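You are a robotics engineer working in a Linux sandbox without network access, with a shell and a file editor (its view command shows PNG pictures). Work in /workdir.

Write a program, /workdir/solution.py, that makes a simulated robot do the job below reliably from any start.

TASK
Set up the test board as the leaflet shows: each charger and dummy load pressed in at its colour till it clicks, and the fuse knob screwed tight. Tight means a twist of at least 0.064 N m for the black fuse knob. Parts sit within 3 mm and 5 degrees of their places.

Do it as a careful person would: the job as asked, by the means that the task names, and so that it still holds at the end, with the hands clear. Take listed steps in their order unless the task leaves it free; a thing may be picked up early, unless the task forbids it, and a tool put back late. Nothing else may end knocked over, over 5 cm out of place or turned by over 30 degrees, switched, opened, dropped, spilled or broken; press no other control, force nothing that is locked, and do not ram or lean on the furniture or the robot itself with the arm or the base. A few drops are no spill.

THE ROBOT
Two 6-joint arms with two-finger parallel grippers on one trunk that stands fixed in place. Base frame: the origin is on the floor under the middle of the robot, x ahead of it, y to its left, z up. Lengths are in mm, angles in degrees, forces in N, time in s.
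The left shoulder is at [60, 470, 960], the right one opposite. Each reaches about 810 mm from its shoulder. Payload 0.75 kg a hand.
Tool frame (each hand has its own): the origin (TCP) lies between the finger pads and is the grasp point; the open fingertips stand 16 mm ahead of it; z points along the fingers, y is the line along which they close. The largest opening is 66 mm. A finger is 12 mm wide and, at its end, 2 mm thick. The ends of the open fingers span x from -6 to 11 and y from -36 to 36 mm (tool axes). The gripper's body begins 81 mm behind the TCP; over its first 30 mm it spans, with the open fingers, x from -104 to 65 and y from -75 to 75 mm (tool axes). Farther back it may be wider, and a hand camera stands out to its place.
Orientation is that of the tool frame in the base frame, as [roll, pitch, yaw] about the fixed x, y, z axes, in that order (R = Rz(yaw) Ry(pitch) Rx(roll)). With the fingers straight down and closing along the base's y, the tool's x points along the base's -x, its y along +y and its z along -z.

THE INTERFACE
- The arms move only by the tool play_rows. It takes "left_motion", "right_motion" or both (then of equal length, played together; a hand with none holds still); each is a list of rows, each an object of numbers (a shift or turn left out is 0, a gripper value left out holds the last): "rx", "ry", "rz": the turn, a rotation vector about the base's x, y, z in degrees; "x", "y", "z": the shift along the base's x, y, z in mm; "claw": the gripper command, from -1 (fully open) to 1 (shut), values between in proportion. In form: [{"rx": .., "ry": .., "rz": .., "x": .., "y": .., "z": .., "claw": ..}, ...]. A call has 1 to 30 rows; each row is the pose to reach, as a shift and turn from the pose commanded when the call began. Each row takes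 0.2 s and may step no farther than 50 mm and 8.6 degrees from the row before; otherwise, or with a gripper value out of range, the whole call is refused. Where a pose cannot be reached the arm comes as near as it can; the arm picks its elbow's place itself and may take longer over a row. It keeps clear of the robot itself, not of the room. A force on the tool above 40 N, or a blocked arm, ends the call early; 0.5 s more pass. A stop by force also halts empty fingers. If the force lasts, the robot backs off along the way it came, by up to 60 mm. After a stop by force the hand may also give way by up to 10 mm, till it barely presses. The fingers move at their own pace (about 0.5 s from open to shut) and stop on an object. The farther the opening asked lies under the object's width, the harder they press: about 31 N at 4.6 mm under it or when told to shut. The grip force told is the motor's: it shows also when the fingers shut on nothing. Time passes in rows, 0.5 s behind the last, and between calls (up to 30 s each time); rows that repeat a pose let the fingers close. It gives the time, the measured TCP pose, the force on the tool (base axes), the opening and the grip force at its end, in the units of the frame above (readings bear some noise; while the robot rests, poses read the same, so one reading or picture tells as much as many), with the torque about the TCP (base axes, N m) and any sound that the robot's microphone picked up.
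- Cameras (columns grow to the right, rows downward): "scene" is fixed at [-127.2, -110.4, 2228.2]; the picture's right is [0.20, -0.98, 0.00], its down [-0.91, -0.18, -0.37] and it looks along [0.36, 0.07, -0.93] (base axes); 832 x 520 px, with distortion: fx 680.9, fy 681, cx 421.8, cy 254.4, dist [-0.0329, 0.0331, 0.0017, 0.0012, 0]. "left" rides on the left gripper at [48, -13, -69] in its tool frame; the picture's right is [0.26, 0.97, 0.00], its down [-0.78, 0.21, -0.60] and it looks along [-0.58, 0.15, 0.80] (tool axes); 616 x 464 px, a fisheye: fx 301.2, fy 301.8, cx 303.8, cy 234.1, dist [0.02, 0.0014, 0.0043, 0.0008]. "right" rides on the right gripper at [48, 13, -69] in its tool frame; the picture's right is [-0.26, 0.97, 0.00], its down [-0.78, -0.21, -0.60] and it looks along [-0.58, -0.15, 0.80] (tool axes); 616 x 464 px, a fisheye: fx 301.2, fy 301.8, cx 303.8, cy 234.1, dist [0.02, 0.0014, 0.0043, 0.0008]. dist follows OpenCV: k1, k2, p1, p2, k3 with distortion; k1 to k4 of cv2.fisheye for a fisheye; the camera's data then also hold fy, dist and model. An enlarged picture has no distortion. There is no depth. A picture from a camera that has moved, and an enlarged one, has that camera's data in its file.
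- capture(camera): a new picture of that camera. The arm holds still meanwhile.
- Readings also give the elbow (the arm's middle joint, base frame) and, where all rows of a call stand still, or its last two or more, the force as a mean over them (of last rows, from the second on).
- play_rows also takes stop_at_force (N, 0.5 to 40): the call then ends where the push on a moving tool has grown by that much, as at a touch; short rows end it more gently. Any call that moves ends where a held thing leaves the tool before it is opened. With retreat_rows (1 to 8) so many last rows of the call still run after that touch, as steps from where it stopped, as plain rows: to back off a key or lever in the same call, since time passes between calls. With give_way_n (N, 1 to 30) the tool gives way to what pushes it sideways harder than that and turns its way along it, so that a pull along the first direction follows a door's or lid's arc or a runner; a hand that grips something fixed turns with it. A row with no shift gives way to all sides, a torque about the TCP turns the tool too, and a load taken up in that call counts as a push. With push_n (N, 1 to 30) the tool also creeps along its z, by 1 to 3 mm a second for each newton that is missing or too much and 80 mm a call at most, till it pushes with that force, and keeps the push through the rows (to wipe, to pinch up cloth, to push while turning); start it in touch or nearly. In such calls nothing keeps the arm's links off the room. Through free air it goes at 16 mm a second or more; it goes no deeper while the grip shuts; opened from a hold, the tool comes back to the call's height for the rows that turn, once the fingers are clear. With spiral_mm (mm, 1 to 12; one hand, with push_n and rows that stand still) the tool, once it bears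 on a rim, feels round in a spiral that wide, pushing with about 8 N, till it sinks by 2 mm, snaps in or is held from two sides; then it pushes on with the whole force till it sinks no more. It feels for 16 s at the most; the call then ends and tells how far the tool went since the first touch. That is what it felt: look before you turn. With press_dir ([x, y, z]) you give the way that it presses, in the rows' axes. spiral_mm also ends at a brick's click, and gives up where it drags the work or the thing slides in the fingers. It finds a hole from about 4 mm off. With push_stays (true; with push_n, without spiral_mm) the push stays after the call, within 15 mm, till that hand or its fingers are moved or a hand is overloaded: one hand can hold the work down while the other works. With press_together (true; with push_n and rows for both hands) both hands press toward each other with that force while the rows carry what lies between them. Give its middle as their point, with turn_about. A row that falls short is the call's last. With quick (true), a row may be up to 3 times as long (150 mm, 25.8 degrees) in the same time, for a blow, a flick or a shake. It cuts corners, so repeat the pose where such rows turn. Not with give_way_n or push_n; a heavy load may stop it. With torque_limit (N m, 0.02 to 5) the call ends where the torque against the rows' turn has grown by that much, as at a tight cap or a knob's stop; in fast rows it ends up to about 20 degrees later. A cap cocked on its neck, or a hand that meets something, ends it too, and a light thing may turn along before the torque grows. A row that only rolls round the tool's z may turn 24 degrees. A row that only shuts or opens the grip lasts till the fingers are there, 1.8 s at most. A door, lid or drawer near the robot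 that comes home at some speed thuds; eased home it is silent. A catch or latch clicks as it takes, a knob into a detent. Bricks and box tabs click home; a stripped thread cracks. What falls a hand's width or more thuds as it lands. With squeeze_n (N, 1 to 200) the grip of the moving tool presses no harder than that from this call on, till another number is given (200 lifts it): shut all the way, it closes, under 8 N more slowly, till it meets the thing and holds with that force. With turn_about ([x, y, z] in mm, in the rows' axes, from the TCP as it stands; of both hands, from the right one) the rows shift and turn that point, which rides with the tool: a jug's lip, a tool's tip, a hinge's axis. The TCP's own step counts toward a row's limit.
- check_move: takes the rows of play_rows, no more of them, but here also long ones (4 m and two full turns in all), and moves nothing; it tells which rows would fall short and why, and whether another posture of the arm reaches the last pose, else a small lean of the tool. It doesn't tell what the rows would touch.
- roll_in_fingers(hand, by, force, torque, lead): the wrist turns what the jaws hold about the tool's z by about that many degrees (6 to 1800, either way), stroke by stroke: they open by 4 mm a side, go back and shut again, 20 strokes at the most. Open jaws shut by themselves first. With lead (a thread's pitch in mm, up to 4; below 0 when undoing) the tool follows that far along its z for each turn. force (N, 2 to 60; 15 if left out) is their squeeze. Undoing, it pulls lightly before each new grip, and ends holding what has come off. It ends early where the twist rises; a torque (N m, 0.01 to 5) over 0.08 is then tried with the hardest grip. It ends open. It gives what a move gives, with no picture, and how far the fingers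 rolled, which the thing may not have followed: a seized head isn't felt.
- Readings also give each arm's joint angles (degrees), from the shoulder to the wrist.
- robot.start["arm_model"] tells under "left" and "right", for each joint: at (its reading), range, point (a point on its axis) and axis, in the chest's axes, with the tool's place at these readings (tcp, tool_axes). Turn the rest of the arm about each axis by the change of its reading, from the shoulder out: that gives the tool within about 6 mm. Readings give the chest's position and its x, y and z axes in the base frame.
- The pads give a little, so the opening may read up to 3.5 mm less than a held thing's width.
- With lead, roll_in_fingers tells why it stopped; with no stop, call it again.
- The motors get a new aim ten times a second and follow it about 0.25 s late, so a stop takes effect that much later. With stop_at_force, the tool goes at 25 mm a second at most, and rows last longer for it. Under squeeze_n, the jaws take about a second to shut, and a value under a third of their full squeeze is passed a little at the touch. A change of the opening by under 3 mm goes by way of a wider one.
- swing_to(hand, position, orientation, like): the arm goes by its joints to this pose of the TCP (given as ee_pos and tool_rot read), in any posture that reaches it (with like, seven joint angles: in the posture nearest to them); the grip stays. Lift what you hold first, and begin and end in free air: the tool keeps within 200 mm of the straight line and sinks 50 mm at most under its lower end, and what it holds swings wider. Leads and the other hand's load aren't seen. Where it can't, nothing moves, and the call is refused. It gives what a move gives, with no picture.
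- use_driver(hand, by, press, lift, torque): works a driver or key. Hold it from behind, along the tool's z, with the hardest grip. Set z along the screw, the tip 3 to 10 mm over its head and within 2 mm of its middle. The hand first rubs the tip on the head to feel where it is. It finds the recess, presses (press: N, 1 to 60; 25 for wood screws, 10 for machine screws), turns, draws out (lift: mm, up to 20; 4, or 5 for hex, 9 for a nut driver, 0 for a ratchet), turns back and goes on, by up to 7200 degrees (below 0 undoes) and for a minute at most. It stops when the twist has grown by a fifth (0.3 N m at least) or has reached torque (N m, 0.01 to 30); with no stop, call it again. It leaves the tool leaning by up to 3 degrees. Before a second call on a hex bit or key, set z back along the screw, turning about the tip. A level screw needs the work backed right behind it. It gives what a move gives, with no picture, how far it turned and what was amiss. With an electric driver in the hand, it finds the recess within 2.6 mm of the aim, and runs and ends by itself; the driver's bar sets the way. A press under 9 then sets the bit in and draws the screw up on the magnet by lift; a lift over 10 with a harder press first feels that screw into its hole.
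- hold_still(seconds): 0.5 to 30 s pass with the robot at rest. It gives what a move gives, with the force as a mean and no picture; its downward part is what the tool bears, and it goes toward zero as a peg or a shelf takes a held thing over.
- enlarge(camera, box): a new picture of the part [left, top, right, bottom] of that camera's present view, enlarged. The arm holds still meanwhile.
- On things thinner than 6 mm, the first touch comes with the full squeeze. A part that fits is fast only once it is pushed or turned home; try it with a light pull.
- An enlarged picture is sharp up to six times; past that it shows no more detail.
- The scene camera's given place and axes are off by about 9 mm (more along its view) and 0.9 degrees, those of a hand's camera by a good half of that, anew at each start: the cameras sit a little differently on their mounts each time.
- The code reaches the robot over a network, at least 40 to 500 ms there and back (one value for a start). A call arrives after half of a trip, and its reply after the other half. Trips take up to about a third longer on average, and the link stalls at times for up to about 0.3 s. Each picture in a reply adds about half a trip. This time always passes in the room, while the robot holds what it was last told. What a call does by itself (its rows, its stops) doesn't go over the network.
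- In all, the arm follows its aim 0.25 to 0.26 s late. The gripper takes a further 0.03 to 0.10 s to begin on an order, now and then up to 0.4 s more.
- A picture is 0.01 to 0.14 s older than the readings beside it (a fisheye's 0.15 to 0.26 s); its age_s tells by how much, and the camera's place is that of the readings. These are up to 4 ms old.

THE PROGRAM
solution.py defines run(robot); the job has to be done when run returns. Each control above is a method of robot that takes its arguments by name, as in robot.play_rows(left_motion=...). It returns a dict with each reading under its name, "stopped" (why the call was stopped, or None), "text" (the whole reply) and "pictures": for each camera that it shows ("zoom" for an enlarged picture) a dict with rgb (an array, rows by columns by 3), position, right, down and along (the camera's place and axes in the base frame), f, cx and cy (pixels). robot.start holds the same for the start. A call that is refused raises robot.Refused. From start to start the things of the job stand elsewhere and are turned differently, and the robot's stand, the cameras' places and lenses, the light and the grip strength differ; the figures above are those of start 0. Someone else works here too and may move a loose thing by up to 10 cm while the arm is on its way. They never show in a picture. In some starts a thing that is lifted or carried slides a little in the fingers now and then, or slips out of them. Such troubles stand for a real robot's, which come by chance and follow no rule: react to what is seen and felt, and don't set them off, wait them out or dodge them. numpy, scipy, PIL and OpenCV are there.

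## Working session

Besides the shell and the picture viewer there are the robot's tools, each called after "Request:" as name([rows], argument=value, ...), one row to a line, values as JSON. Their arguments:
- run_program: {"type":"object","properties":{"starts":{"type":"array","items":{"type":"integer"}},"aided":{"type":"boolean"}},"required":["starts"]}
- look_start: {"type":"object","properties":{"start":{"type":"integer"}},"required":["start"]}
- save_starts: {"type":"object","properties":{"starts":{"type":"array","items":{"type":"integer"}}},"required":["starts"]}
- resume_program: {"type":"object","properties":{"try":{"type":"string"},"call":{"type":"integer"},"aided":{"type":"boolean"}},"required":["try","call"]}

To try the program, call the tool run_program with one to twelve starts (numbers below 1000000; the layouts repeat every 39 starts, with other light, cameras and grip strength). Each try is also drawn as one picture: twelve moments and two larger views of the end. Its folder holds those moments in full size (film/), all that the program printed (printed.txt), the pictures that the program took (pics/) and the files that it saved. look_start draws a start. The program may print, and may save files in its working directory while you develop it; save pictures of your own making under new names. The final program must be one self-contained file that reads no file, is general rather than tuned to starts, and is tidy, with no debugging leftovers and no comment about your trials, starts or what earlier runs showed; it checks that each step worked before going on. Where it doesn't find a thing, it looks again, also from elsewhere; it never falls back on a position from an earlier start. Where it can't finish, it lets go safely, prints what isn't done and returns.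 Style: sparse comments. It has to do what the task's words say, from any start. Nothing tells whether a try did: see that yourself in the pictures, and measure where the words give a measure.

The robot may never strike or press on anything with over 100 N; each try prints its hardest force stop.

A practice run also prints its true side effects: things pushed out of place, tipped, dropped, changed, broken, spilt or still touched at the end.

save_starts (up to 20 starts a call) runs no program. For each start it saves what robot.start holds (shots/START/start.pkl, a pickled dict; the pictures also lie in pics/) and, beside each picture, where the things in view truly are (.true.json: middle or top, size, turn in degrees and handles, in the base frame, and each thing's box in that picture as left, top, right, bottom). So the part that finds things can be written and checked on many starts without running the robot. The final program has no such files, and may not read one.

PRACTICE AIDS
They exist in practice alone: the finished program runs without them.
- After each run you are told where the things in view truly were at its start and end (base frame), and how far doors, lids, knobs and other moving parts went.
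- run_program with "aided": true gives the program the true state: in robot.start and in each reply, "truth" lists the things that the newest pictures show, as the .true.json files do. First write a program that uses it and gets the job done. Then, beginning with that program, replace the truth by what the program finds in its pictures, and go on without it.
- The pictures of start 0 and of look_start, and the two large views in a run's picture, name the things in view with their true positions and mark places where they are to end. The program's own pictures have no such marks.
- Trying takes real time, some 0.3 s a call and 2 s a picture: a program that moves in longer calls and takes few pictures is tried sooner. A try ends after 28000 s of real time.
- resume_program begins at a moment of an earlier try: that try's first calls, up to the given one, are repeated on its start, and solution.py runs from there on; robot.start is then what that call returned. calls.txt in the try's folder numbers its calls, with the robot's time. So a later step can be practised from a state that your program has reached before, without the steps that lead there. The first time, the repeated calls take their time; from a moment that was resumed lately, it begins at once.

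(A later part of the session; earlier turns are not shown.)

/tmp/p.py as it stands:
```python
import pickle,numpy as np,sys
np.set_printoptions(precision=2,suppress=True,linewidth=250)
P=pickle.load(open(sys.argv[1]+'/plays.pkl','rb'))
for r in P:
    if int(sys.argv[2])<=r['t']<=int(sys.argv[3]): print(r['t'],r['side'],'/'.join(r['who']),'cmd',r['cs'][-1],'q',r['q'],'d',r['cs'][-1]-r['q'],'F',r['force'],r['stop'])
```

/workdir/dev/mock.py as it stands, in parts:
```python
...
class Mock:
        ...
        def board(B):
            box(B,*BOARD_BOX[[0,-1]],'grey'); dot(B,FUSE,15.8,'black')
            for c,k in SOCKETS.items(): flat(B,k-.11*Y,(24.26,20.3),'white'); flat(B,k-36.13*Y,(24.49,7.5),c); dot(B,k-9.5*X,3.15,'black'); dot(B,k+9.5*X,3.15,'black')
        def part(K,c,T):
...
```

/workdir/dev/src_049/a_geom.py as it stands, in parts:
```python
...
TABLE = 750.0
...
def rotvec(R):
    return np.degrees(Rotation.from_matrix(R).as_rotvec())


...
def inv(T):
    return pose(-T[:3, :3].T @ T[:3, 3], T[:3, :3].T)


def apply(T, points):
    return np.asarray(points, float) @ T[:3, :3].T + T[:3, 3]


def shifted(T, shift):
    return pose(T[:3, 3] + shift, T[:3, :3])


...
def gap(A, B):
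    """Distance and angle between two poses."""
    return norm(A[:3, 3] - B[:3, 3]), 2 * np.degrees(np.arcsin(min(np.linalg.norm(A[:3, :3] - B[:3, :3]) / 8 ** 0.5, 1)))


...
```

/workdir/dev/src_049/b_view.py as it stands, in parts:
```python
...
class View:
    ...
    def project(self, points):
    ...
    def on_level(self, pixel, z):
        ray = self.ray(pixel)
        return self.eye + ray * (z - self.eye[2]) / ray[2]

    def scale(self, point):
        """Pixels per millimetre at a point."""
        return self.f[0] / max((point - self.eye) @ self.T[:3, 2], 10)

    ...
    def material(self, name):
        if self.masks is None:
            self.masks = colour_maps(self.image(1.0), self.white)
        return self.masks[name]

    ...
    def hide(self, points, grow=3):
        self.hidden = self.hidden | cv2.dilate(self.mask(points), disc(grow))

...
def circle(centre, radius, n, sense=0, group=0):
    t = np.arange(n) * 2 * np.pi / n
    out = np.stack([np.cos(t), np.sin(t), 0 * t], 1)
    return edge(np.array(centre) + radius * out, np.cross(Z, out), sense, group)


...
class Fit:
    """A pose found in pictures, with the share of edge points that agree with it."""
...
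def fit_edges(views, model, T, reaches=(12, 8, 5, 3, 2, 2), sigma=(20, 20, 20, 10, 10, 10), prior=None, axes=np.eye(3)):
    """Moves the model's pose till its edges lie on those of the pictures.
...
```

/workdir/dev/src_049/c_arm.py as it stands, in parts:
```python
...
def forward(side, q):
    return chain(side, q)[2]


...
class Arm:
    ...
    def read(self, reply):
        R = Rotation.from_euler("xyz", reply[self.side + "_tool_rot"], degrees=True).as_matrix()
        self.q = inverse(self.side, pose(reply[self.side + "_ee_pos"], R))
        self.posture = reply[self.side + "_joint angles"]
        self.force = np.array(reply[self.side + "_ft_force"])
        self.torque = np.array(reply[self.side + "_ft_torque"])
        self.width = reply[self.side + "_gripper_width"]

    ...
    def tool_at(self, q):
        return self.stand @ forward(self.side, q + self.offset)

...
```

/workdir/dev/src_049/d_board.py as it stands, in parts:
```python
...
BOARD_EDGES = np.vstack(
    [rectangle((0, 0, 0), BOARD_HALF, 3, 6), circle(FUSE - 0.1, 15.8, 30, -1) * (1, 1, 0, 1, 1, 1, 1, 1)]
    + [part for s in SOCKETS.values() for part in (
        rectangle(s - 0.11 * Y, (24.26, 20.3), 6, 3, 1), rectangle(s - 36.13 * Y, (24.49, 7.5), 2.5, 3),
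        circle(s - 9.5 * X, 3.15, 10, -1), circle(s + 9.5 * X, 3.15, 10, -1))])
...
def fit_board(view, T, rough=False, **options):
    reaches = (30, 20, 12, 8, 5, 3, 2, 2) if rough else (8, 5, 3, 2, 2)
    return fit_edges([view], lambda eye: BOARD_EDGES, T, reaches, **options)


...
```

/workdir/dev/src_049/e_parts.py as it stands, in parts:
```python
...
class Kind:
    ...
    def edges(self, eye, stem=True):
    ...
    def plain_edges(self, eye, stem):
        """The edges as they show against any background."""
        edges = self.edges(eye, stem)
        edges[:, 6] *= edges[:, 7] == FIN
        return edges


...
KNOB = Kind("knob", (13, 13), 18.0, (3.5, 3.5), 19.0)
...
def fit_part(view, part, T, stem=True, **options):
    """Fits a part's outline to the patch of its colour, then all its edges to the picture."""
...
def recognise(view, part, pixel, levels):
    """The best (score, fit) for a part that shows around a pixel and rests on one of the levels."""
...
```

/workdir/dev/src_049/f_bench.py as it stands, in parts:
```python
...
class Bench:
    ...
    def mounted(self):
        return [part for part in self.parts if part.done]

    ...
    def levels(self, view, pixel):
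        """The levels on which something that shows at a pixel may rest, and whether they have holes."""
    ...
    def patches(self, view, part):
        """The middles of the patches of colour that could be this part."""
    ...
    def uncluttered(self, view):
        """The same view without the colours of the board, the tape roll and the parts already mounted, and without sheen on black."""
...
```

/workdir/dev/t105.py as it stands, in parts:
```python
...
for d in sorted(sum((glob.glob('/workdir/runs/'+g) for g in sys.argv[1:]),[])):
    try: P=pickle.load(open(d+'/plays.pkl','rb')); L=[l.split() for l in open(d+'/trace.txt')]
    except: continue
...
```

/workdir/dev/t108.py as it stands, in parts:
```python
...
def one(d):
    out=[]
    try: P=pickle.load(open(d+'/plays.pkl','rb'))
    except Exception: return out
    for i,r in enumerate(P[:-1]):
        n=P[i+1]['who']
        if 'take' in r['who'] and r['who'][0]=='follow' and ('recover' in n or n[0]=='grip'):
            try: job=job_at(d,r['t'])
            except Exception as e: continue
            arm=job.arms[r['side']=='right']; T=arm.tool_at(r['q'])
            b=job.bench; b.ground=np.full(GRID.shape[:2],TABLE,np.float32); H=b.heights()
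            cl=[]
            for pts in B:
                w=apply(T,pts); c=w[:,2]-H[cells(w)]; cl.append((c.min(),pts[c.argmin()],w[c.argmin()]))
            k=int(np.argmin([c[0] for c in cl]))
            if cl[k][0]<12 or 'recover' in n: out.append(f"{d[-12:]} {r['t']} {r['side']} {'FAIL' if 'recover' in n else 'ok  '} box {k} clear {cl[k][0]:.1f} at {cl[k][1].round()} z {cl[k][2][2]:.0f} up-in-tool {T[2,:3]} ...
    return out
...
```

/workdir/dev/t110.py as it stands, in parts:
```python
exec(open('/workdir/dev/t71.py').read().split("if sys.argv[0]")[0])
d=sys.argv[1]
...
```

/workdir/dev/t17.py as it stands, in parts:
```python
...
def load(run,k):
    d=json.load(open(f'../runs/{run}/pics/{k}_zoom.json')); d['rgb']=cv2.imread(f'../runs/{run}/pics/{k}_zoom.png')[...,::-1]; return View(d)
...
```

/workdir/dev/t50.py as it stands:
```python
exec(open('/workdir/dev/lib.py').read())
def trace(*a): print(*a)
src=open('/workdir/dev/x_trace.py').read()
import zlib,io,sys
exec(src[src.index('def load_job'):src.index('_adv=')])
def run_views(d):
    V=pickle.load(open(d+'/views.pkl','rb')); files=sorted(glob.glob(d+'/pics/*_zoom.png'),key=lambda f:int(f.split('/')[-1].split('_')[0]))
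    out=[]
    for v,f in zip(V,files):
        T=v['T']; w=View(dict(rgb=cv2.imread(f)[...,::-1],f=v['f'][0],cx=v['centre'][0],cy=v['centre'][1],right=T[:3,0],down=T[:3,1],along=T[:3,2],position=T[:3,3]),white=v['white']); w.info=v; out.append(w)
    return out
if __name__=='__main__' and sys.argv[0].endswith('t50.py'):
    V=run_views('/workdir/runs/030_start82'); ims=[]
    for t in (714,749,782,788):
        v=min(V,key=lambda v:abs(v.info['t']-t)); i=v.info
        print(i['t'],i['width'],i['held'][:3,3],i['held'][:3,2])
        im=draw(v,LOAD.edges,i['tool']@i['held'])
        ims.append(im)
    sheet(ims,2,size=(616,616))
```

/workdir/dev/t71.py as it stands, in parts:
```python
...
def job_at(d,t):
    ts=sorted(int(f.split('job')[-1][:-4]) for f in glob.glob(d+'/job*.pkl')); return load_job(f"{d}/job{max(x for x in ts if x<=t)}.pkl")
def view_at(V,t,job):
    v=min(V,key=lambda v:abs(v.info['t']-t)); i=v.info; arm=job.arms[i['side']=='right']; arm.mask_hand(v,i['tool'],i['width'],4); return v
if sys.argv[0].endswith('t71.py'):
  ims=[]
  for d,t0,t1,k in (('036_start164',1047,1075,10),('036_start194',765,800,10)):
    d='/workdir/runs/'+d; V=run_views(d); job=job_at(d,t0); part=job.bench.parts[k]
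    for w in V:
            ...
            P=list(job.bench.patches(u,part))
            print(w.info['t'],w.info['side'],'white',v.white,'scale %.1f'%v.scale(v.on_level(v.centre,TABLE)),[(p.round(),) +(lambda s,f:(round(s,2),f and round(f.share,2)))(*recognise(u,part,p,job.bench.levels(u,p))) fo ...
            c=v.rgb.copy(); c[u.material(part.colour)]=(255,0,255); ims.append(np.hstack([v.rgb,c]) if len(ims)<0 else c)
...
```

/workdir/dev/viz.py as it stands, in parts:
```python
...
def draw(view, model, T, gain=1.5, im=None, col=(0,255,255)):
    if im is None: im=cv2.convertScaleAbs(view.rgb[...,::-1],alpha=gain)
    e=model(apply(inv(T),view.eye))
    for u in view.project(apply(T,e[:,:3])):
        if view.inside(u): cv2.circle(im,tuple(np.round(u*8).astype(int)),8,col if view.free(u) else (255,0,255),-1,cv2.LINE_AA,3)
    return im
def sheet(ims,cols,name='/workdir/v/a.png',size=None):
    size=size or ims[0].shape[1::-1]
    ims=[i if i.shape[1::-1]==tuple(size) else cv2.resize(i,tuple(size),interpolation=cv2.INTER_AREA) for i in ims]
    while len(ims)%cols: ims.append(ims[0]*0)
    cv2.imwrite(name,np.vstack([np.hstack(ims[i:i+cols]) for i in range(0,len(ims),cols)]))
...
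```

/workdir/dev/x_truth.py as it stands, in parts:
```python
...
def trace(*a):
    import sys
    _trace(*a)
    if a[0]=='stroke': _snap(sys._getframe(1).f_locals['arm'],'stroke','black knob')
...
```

```bash
cd /workdir/dev; cat > t111.py <<'E'
exec(open('/workdir/dev/t71.py').read().split("if sys.argv[0]")[0])
import re
ims=[]
for d in sorted(x for g in sys.argv[1:] for x in glob.glob('/workdir/runs/'+g)):
    L=open(d+'/trace.txt').read().splitlines(); V=run_views(d); P=pickle.load(open(d+'/plays.pkl','rb'))
    ks=[i for i,l in enumerate(L) if re.match(r'\d+ knob ',l)]
    for i in ks[:(9 if '049' in d else 2)]:
        t=int(L[i].split()[0]); job=job_at(d,t); b=job.bench; v=view_at(V,t,job); knob=b.parts[-1]; knob.T=b.board@knob.seat; arm=job.arms[v.info['side']=='right']
        for o in b.mounted():
            if o is not knob: v.hide(apply(o.T,o.kind.body),8)
        fit=max((fit_part(v,knob,shifted(knob.T,Z*r),False,sigma=(2,2,2,1,1,1)) for r in (0,4)),key=Fit.merit)
        u=copy.copy(v); u.hide(apply(fit.T,KNOB.body),2)
        fb=max((fit_board(u,b.board,r,sigma=(4,4,3,0.6,0.6,0.6)) for r in (False,True)),key=Fit.merit)
        K=fb.T@knob.seat
        f2=max((fit_edges([v],lambda e:KNOB.plain_edges(e,False),shifted(K,Z*r),(5,3,2,2),(.7,.7,1.5,1,1,1)) for r in (0,2,4)),key=Fit.merit)
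        S=[r for r in P if r['t']>t and r['who'][0]=='tighten'][:4]; W=[l.split()[3] for l in L[i:] if ' stroke ' in l and 'TRUTH' not in l][:4]
        print(d[-3:],t,arm.side,'knob %.2f'%fit.share,(fit.T-knob.T)[:3,3].round(1),'board %.2f %d'%(fb.share,fb.count),(K-knob.T)[:3,3].round(1),rotvec(fb.T[:3,:3]@b.board[:3,:3].T).round(1),'knob2 %.2f'%f2.share,(f2.T-K)[:3,3].round(1),'in tool',[tuple(apply(inv(arm.tool_at(r['q'])),K[:3,3]+Z*12).round(1).tolist()) for r in S[:3]],W)
        if '277' in d: ims.append(draw(v,lambda e:KNOB.edges(e,False),fit.T)); ims.append(draw(v,lambda e:BOARD_EDGES,fb.T))
sheet(ims[:6],3,size=(500,500))
E
python3 t111.py '049_*' '048_*'
```

```text
242 886 left knob 0.80 [-0.6  0.2  2.8] board 0.92 118 [-0.4  0.2 -0.6] [0.  0.1 0.1] knob2 0.79 [-0.1 -0.2  3.3] in tool [(2.2, 1.6, 9.7), (1.2, 1.5, 10.6), (0.9, 1.9, 8.1)] ['25.20', '24.70', '25.00', '25.00']
242 975 left knob 0.75 [-0.7  0.7 -0.3] board 1.00 123 [-0.6  0.5 -0.6] [0.  0.1 0.2] knob2 0.83 [-0.1 -0.5 -1.1] in tool [(0.5, 1.4, 7.7), (0.9, 1.6, 7.0), (1.2, 2.0, 7.3)] ['24.70', '24.70', '24.70', '24.70']
260 830 right knob 0.82 [ 1.1 -0.9  3.1] board 0.98 88 [ 1.  -0.7 -0.2] [-0.   0.4 -0. ] knob2 0.84 [ 0.  -0.2  3.2] in tool [(1.0, -0.8, 10.3), (0.5, -0.3, 10.4), (0.6, -0.2, 10.6)] ['24.70', '24.70', '24.80', '24.80']
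260 927 right knob 0.77 [ 1.4 -1.1 -1. ] board 1.00 88 [ 1.2 -0.7 -0.2] [-0.1  0.3  0. ] knob2 0.80 [ 0.1 -0.4 -0.7] in tool [(0.2, 0.1, 9.3), (0.1, -0.0, 9.5), (-0.1, -0.1, 9.5)] ['24.90', '24.90', '24.90', '24.90']
263 729 right knob 0.82 [0.2 0.9 2.8] board 1.00 107 [-0.5  1.   0.4] [-0.  -0.1  0. ] knob2 0.81 [0.3 0.1 2.8] in tool [(0.6, -0.3, 8.1), (-0.9, -0.4, 7.9), (0.4, 0.1, 8.2)] ['24.90', '25.00', '25.00', '25.00']
263 804 right knob 0.76 [-0.4  0.5 -0.7] board 1.00 105 [-0.8  0.6  0.5] [-0.1 -0.   0. ] knob2 0.72 [ 0.3  0.  -1.2] in tool [(1.0, -0.5, 9.3), (-0.1, -0.4, 9.1), (1.1, -0.4, 9.2)] ['25.20', '25.20', '25.20', '25.30']
268 955 left knob 0.79 [-0.1  0.3  1.9] board 0.97 108 [-0.3  0.4 -0.8] [-0.3 -0.2 -0.1] knob2 0.80 [ 0.2 -0.   2.8] in tool [(-0.8, -1.5, 9.6), (-0.2, -1.4, 9.6), (0.3, -1.4, 9.6)] ['24.80', '25.10', '24.90', '24.90']
268 1077 left knob 0.69 [-1.1  0.5  4.7] board 0.99 117 [-0.3  0.6 -0.8] [-0.4 -0.1 -0.1] knob2 0.70 [-0.8 -0.1  6.2] in tool [(-4.8, -1.4, 9.2), (1.9, -1.4, 9.7), (1.3, -1.5, 9.4)] ['24.40', '24.80', '24.70', '24.70']
270 787 left knob 0.80 [ 0.6 -0.8  2.6] board 1.00 97 [ 0.3 -0.6 -0. ] [-0.2 -0.1 -0. ] knob2 0.80 [ 0.2 -0.2  2.8] in tool [(1.2, 0.2, 9.7), (0.2, 0.2, 9.4), (0.3, 0.1, 9.2)] ['24.90', '25.00', '25.00', '24.90']
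270 858 left knob 0.77 [ 0.7 -0.2 -1. ] board 1.00 95 [0.6 0.1 0.2] [-0.2 -0.1 -0.1] knob2 0.77 [ 0.2 -0.3 -1.3] in tool [(-0.7, 0.7, 8.0), (-0.5, 0.7, 8.2), (0.3, 0.7, 8.5)] ['24.90', '24.90', '24.90', '24.90']
271 854 right knob 0.84 [ 0.6 -0.2  2.5] board 1.00 108 [ 0.2 -0.   0.1] [ 0.1  0.  -0. ] knob2 0.84 [ 0.2 -0.1  2.7] in tool [(0.9, -0.2, 7.7), (-0.4, -0.1, 7.6), (-0.4, -0.1, 7.5)] ['25.10', '25.00', '24.80', '24.80']
271 931 right knob 0.78 [ 1.  -0.3 -1.8] board 1.00 106 [ 0.5 -0.  -0.1] [ 0.1 -0.   0. ] knob2 0.77 [ 0.4 -0.2 -1.5] in tool [(-0.6, -0.3, 9.3), (-0.3, -0.2, 9.5), (0.5, -0.1, 9.7)] ['24.70', '24.70', '24.70', '24.70']
272 877 left knob 0.86 [ 0.9 -0.5  3. ] board 1.00 120 [ 0.7 -0.4  0.2] [-0.1 -0.   0. ] knob2 0.84 [ 0.2 -0.1  2.9] in tool [(-0.7, 0.3, 8.8), (-0.7, 0.3, 8.4), (-0.1, 0.3, 8.8)] ['25.10', '24.90', '24.90', '24.90']
272 974 left knob 0.82 [ 0.8 -0.3 -1.3] board 1.00 125 [ 0.5 -0.2  0.1] [-0.2  0.1  0.1] knob2 0.83 [ 0.3 -0.1 -1.3] in tool [(0.3, -0.1, 9.0), (0.5, -0.1, 9.2), (0.6, -0.2, 9.4)] ['24.80', '24.80', '24.80', '24.80']
273 843 right knob 0.81 [ 0.5 -0.5  1.8] board 1.00 108 [ 0.3 -0.9 -0.6] [0.1 0.  0. ] knob2 0.82 [0.1 0.4 2.6] in tool [(0.1, -0.3, 10.3), (0.3, -0.6, 9.9), (0.2, -0.5, 10.0)] ['25.00', '24.90', '24.90', '25.00']
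273 922 right knob 0.79 [ 0.7 -0.9 -1.3] board 1.00 108 [ 0.5 -0.9 -0.6] [0. 0. 0.] knob2 0.79 [ 0.1 -0.  -0.7] in tool [(0.5, -0.3, 10.4), (0.3, -0.3, 10.6), (0.2, -0.3, 10.6)] ['24.50', '24.60', '24.60', '24.60']
277 773 right knob 0.49 [0.2 0.8 2.9] board 0.99 92 [-2.7 -1.2 -0.7] [0.  0.3 0.3] knob2 0.78 [ 0.  -0.2  3.6] in tool [(-4.2, -0.2, 10.7), (-7.8, -0.0, 9.5), (-4.8, 0.0, 11.2)] ['24.20', '23.00', '24.20', '23.40']
277 887 right knob 0.57 [0.  1.8 7.4] board 0.99 84 [-3.  -1.1 -1.2] [-0.   0.3  0.3] knob2 0.79 [ 0.2 -0.6 -0.5] in tool [(-7.1, -0.4, 12.6), (-11.0, -0.3, 13.4), (-6.7, -0.3, 13.7)] ['22.90', '23.60', '24.90', '24.90']
277 918 right knob 0.59 [-1.6  0.9  7.3] board 0.68 65 [-3.5 -0.1 -4.2] [-0.4  0.5  0.3] knob2 0.43 [-0.3 -0.2  2.6] in tool [(-6.0, -1.1, 16.6), (-12.6, -0.1, 17.3), (-9.9, -0.1, 16.3)] ['23.60', '24.90', '24.90', '24.90']
277 948 right knob 0.58 [-1.2  1.8  6.2] board 1.00 84 [-3.9 -1.6 -2.8] [-0.   0.4  0.4] knob2 0.77 [ 0.3 -0.6 -0.3] in tool [(-11.5, 0.0, 14.9), (-2.6, -0.2, 14.0), (-2.3, -0.4, 12.0)] ['24.90', '24.90', '24.90', '23.30']
277 970 right knob 0.60 [-2.6 -0.5  3.6] board 0.99 79 [-5.6 -3.3 -3.7] [-0.2  0.5  0.5] knob2 0.74 [ 0.3 -0.7 -1. ] in tool [(-4.8, -1.2, 14.9), (-4.4, -1.4, 12.9), (-4.4, -1.4, 16.0)] ['24.90', '24.90', '24.90', '23.30']
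281 944 left knob 0.82 [-0.8  0.4  2.5] board 1.00 114 [-0.7  0.4 -0.9] [ 0.1  0.1 -0.1] knob2 0.82 [-0.1  0.1  3.9] in tool [(1.4, 1.0, 8.9), (1.1, 1.2, 8.8), (1.5, 1.3, 9.9)] ['24.80', '24.70', '25.10', '25.10']
291 888 right knob 0.87 [ 0.2 -1.   3.4] board 0.99 86 [ 0.2 -0.9 -0.1] [-0.2  0.2 -0.1] knob2 0.87 [-0.1 -0.7  1.6] in tool [(-0.8, -0.8, 9.3), (-1.0, -0.8, 9.3), (-1.3, -0.9, 11.9)] ['24.90', '25.00', '25.00', '25.00']
294 736 right knob 0.82 [ 1.  -0.1  2.2] board 1.00 100 [0.3 0.2 0.1] [ 0.  -0.1 -0. ] knob2 0.82 [ 0.4 -0.   2.5] in tool [(-0.3, -0.2, 9.6), (-0.8, -0.4, 9.2), (0.4, -0.2, 9.0)] ['24.90', '25.10', '25.10', '24.70']
299 945 right knob 0.81 [ 0.4 -1.6  0.9] board 0.99 93 [ 0.1 -0.2 -0.5] [0.  0.3 0.1] knob2 0.81 [ 0.  -0.2  3.4] in tool [(0.5, -0.5, 10.1), (0.6, -0.5, 10.0), (-0.3, -0.6, 10.1)] ['24.70', '24.70', '24.70', '24.80']
302 753 left knob 0.86 [-0.5 -1.4  2.3] board 1.00 106 [-0.9 -1.2 -0.2] [-0.4 -0.1 -0.1] knob2 0.84 [ 0.3 -0.1  2.7] in tool [(-0.3, -0.8, 9.1), (0.2, -0.9, 9.2), (0.6, -0.5, 8.9)] ['24.90', '24.90', '25.00', '24.90']
307 684 left knob 0.84 [ 1.3 -0.7  1.9] board 1.00 103 [ 1.  -0.8 -0.9] [-0.7 -0.4  0.1] knob2 0.84 [0.3 0.  2.7] in tool [(-2.4, -1.0, 8.7), (-2.0, -1.0, 8.5), (-1.7, -1.0, 8.1)] ['24.90', '24.80', '24.80', '25.00']
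311 848 left knob 0.83 [ 0.3 -0.3  2.3] board 1.00 112 [-0.  -0.2 -0.4] [-0.3 -0.1  0. ] knob2 0.82 [ 0.2 -0.1  2.9] in tool [(-0.4, -0.6, 9.2), (-0.0, -0.6, 9.0), (-0.3, -0.6, 8.8)] ['25.00', '25.00', '24.90', '25.00']
```

View /workdir/v/a.png

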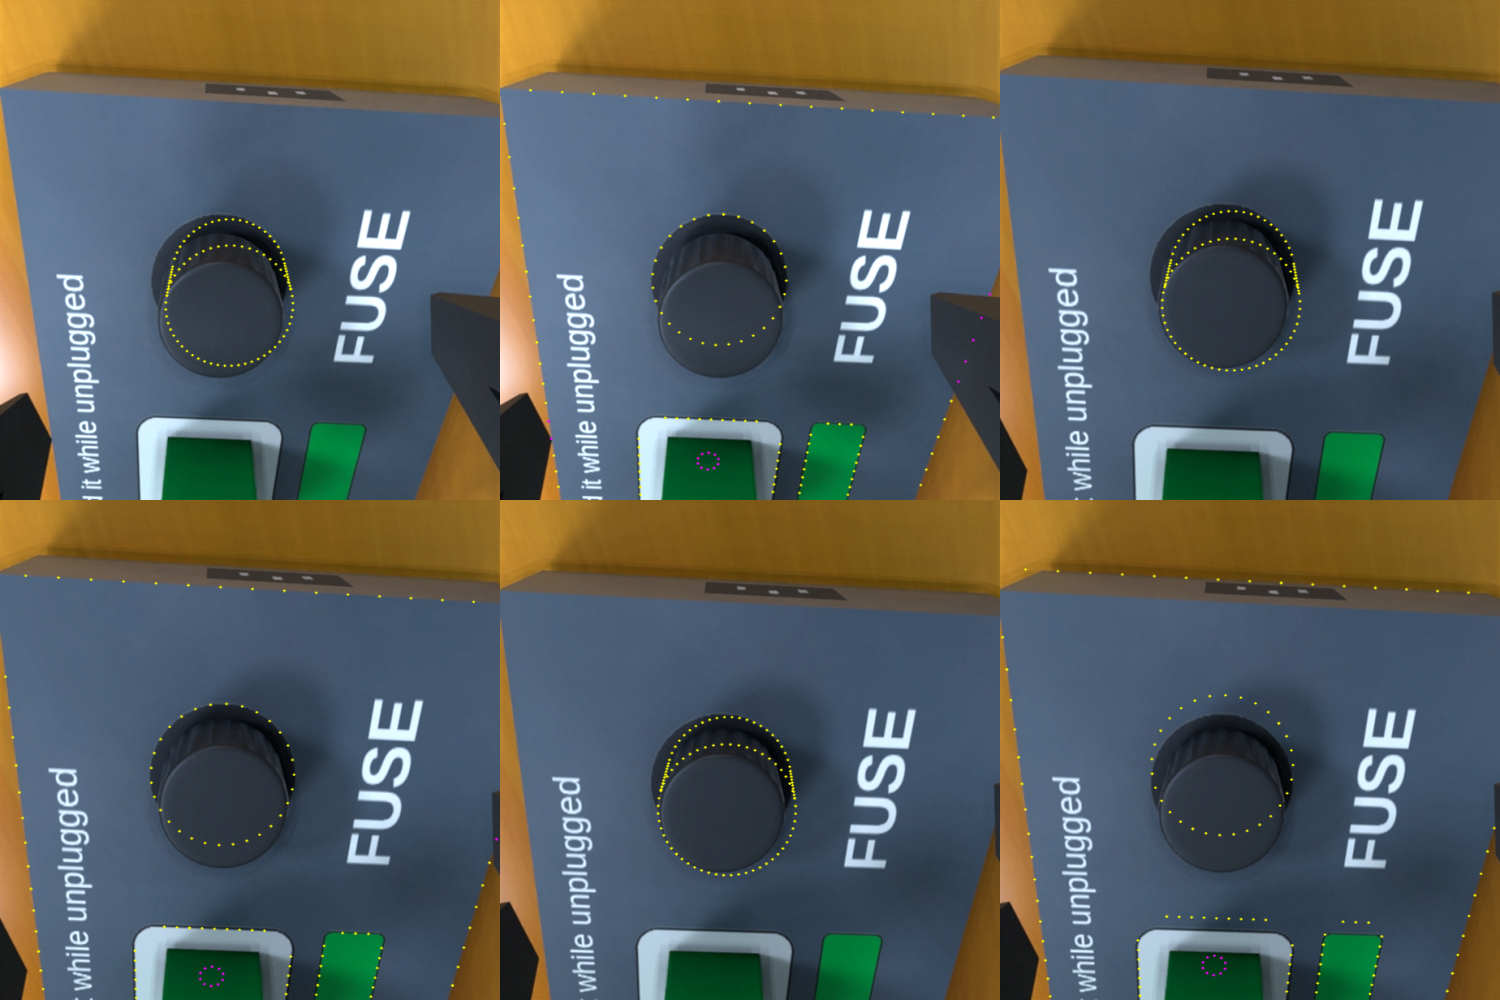

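```bash
cd /workdir/dev; cat > t112.py <<'E'
exec(open('/workdir/dev/t71.py').read().split("if sys.argv[0]")[0])
for d in sorted(x for g in sys.argv[1:] for x in glob.glob('/workdir/runs/'+g)):
    V=pickle.load(open(d+'/views.pkl','rb')); P=pickle.load(open(d+'/plays.pkl','rb')); out=[]
    for v in V:
        c=[r for r in P if r['side']==v['side'] and v['t']-3<=r['t']<=v['t']]
        if c and v['t']<P[-1]['t']: out.append((min(gap(forward(v['side'],r['q']),forward(v['side'],v['q']))[0] for r in c),v['t'],v['side'][0]))
    g=np.array([o[0] for o in out]); print(d[-3:],len(g),np.quantile(g,(.5,.9)),[(round(float(a),1),t,s) for a,t,s in out if a>0.7])
E
python3 t112.py '049_*' '048_*' '047_*'; python3 /tmp/p.py ../runs/049_start277 880 972 | grep travel -A1 | cut -c1-230
```

```text
238 55 [0. 0.] []
242 75 [0. 0.] []
249 71 [0. 0.] []
250 47 [0. 0.] []
255 55 [0. 0.] []
260 55 [0. 0.] []
263 51 [0. 0.] []
268 48 [0. 0.] []
242 69 [0. 0.] []
260 58 [0. 0.] []
263 56 [0. 0.] []
268 73 [0. 0.] []
270 53 [0. 0.] []
271 61 [0. 0.] []
272 67 [0. 0.] []
273 58 [0. 0.] []
277 56 [0. 0.] [(2.7, 382, 'l'), (1.2, 948, 'r')]
281 64 [0. 0.] []
291 83 [0. 0.] []
294 48 [0. 0.] []
299 59 [0. 0.] []
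302 55 [0. 0.] []
307 49 [0. 0.] []
311 63 [0. 0.] []
887 right follow/go/travel/tighten cmd [ 50.77  51.24  39.17   1.87  85.04 145.4 ] q [ 51.17  54.64  36.11   1.58  86.81 145.12] d [-0.4  -3.4   3.06  0.29 -1.78  0.28] F [ 9.7 10.4  0.6] None
889 right follow/go/move/tighten cmd [ 51.03  53.33  38.92   1.9   84.26 120.86] q [ 51.17  55.54  37.25   1.58  85.19 121.49] d [-0.14 -2.21  1.67  0.32 -0.93 -0.63] F [5.1 7.1 0.6] None
--
918 right follow/go/travel/tighten cmd [ 50.72  51.28  39.4    1.97  84.69 144.65] q [ 51.03  54.98  36.16   1.71  86.39 145.26] d [-0.31 -3.7   3.23  0.26 -1.7  -0.61] F [11.3 15.1 -0.2] None
920 right follow/go/move/tighten cmd [ 51.32  51.15  40.45   1.74  83.54 120.76] q [ 51.02  54.17  39.49   1.66  84.06 121.1 ] d [ 0.31 -3.02  0.96  0.08 -0.52 -0.34] F [12.9 17.1 -0.9] None
--
947 right follow/go/travel/tighten cmd [ 50.82  51.26  39.22   1.92  85.07 144.58] q [ 51.26  54.27  39.13   1.46  85.54 145.25] d [-0.44 -3.01  0.09  0.46 -0.48 -0.67] F [12.8 16.7 -0.7] None
949 right follow/go/move/tighten cmd [ 51.24  53.16  38.06   1.92  84.57 120.78] q [ 51.25  54.05  38.99   1.88  84.65 121.24] d [-0.01 -0.9  -0.93  0.04 -0.08 -0.46] F [-10.5 -13.   -2.4] None
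--
970 right follow/go/travel/tighten cmd [ 50.82  51.91  38.06   1.65  85.62 144.64] q [ 51.3   54.07  38.46   1.57  85.39 145.2 ] d [-0.48 -2.16 -0.4   0.09  0.23 -0.56] F [12.8 16.4  0. ] None
972 right follow/go/move/tighten cmd [ 50.87  51.36  40.21   1.74  84.19 120.77] q [ 51.25  53.45  40.8    1.68  84.27 121.21] d [-0.38 -2.09 -0.59  0.06 -0.07 -0.44] F [ 6.1  8.4 -0.8] None
```

```bash
cd /workdir/dev; cat > t113.py <<'E'
exec(open('/workdir/dev/t71.py').read().split("if sys.argv[0]")[0])
ims=[]; d=glob.glob('/workdir/runs/'+sys.argv[1])[0]; t0,t1,k=map(int,sys.argv[2:5])
V=run_views(d); job=job_at(d,t0); part=job.bench.parts[k]
for w in V:
    if t0<=w.info['t']<=t1:
        v=view_at(V,w.info['t'],job); u=job.bench.uncluttered(v)
        P=list(job.bench.patches(u,part)); R=[recognise(u,part,p,job.bench.levels(u,p)) for p in P]
        print(w.info['t'],w.info['side'],'scale %.1f'%v.scale(v.on_level(v.size/2,TABLE)),[(p.round(),round(s,2),f and (round(f.share,2),round(f.tint,2),f.T[:3,3].round(),f.T[:3,2].round(1))) for p,(s,f) in zip(P,R)])
        c=v.rgb.copy(); m=u.material(part.colour); c[m]=c[m]//2+np.uint8((127,0,127))
        for s,f in R:
            if f:
                for p in v.project(apply(f.T,part.kind.edges(apply(inv(f.T),v.eye))[:,:3])): cv2.circle(c,tuple(p.round().astype(int).tolist()),1,(0,255,0),-1)
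        cv2.putText(c,str(w.info['t']),(5,30),0,1,(0,255,255),2); ims.append(c)
sheet([i[...,::-1] for i in ims],6,size=(300,300))
E
python3 t113.py 049_start291 620 781 10
```

```text
625 right scale 3.7 []
632 right scale 1.6 [(array([287., 370.]), 0.9, (0.5, 0.4, array([ 636., -311.,  763.]), array([-0.2, -1. ,  0. ])))]
634 right scale 3.7 [(array([279., 379.]), 1.32, (0.87, 0.49, array([ 641., -323.,  768.]), array([ 0.,  0., -1.])))]
637 right scale 0.8 []
645 left scale 0.9 []
647 left scale 0.9 []
654 right scale 0.9 []
656 right scale 0.8 []
658 right scale 0.8 []
661 right scale 0.9 []
668 left scale 1.3 []
671 left scale 0.8 []
678 right scale 0.8 []
680 right scale 3.9 []
684 right scale 3.5 []
688 right scale 3.2 []
696 left scale 0.8 []
703 right scale 3.2 []
711 left scale 1.0 []
719 right scale 0.8 []
722 right scale 1.2 []
726 right scale 3.3 []
730 right scale 3.1 [(array([ 25., 595.]), 0.91, (0.55, 0.46, array([212., -96., 763.]), array([-0.8,  0. ,  0.7])))]
733 right scale 3.7 []
736 right scale 0.8 [(array([517.,  37.]), 0, None)]
738 right scale 3.5 []
741 right scale 3.2 []
744 right scale 1.2 [(array([334., 582.]), 0.77, (0.44, 0.33, array([ 649., -317.,  763.]), array([-1. , -0.3, -0. ])))]
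748 right scale 4.0 [(array([329., 349.]), 1.48, (0.88, 0.64, array([ 639., -322.,  768.]), array([-0., -0., -1.])))]
757 right scale 4.6 [(array([299., 267.]), 1.17, (0.67, 0.55, array([ 640., -323.,  767.]), array([ 0., -0., -1.])))]
764 right scale 1.4 [(array([243., 315.]), 0.88, (0.54, 0.34, array([ 628., -329.,  763.]), array([1. , 0.2, 0. ])))]
767 right scale 3.6 [(array([275., 358.]), 1.37, (0.85, 0.56, array([ 640., -322.,  768.]), array([-0.,  0., -1.])))]
780 right scale 5.1 [(array([341., 384.]), 1.3, (0.78, 0.56, array([ 640., -323.,  768.]), array([-0.,  0., -1.])))]
```

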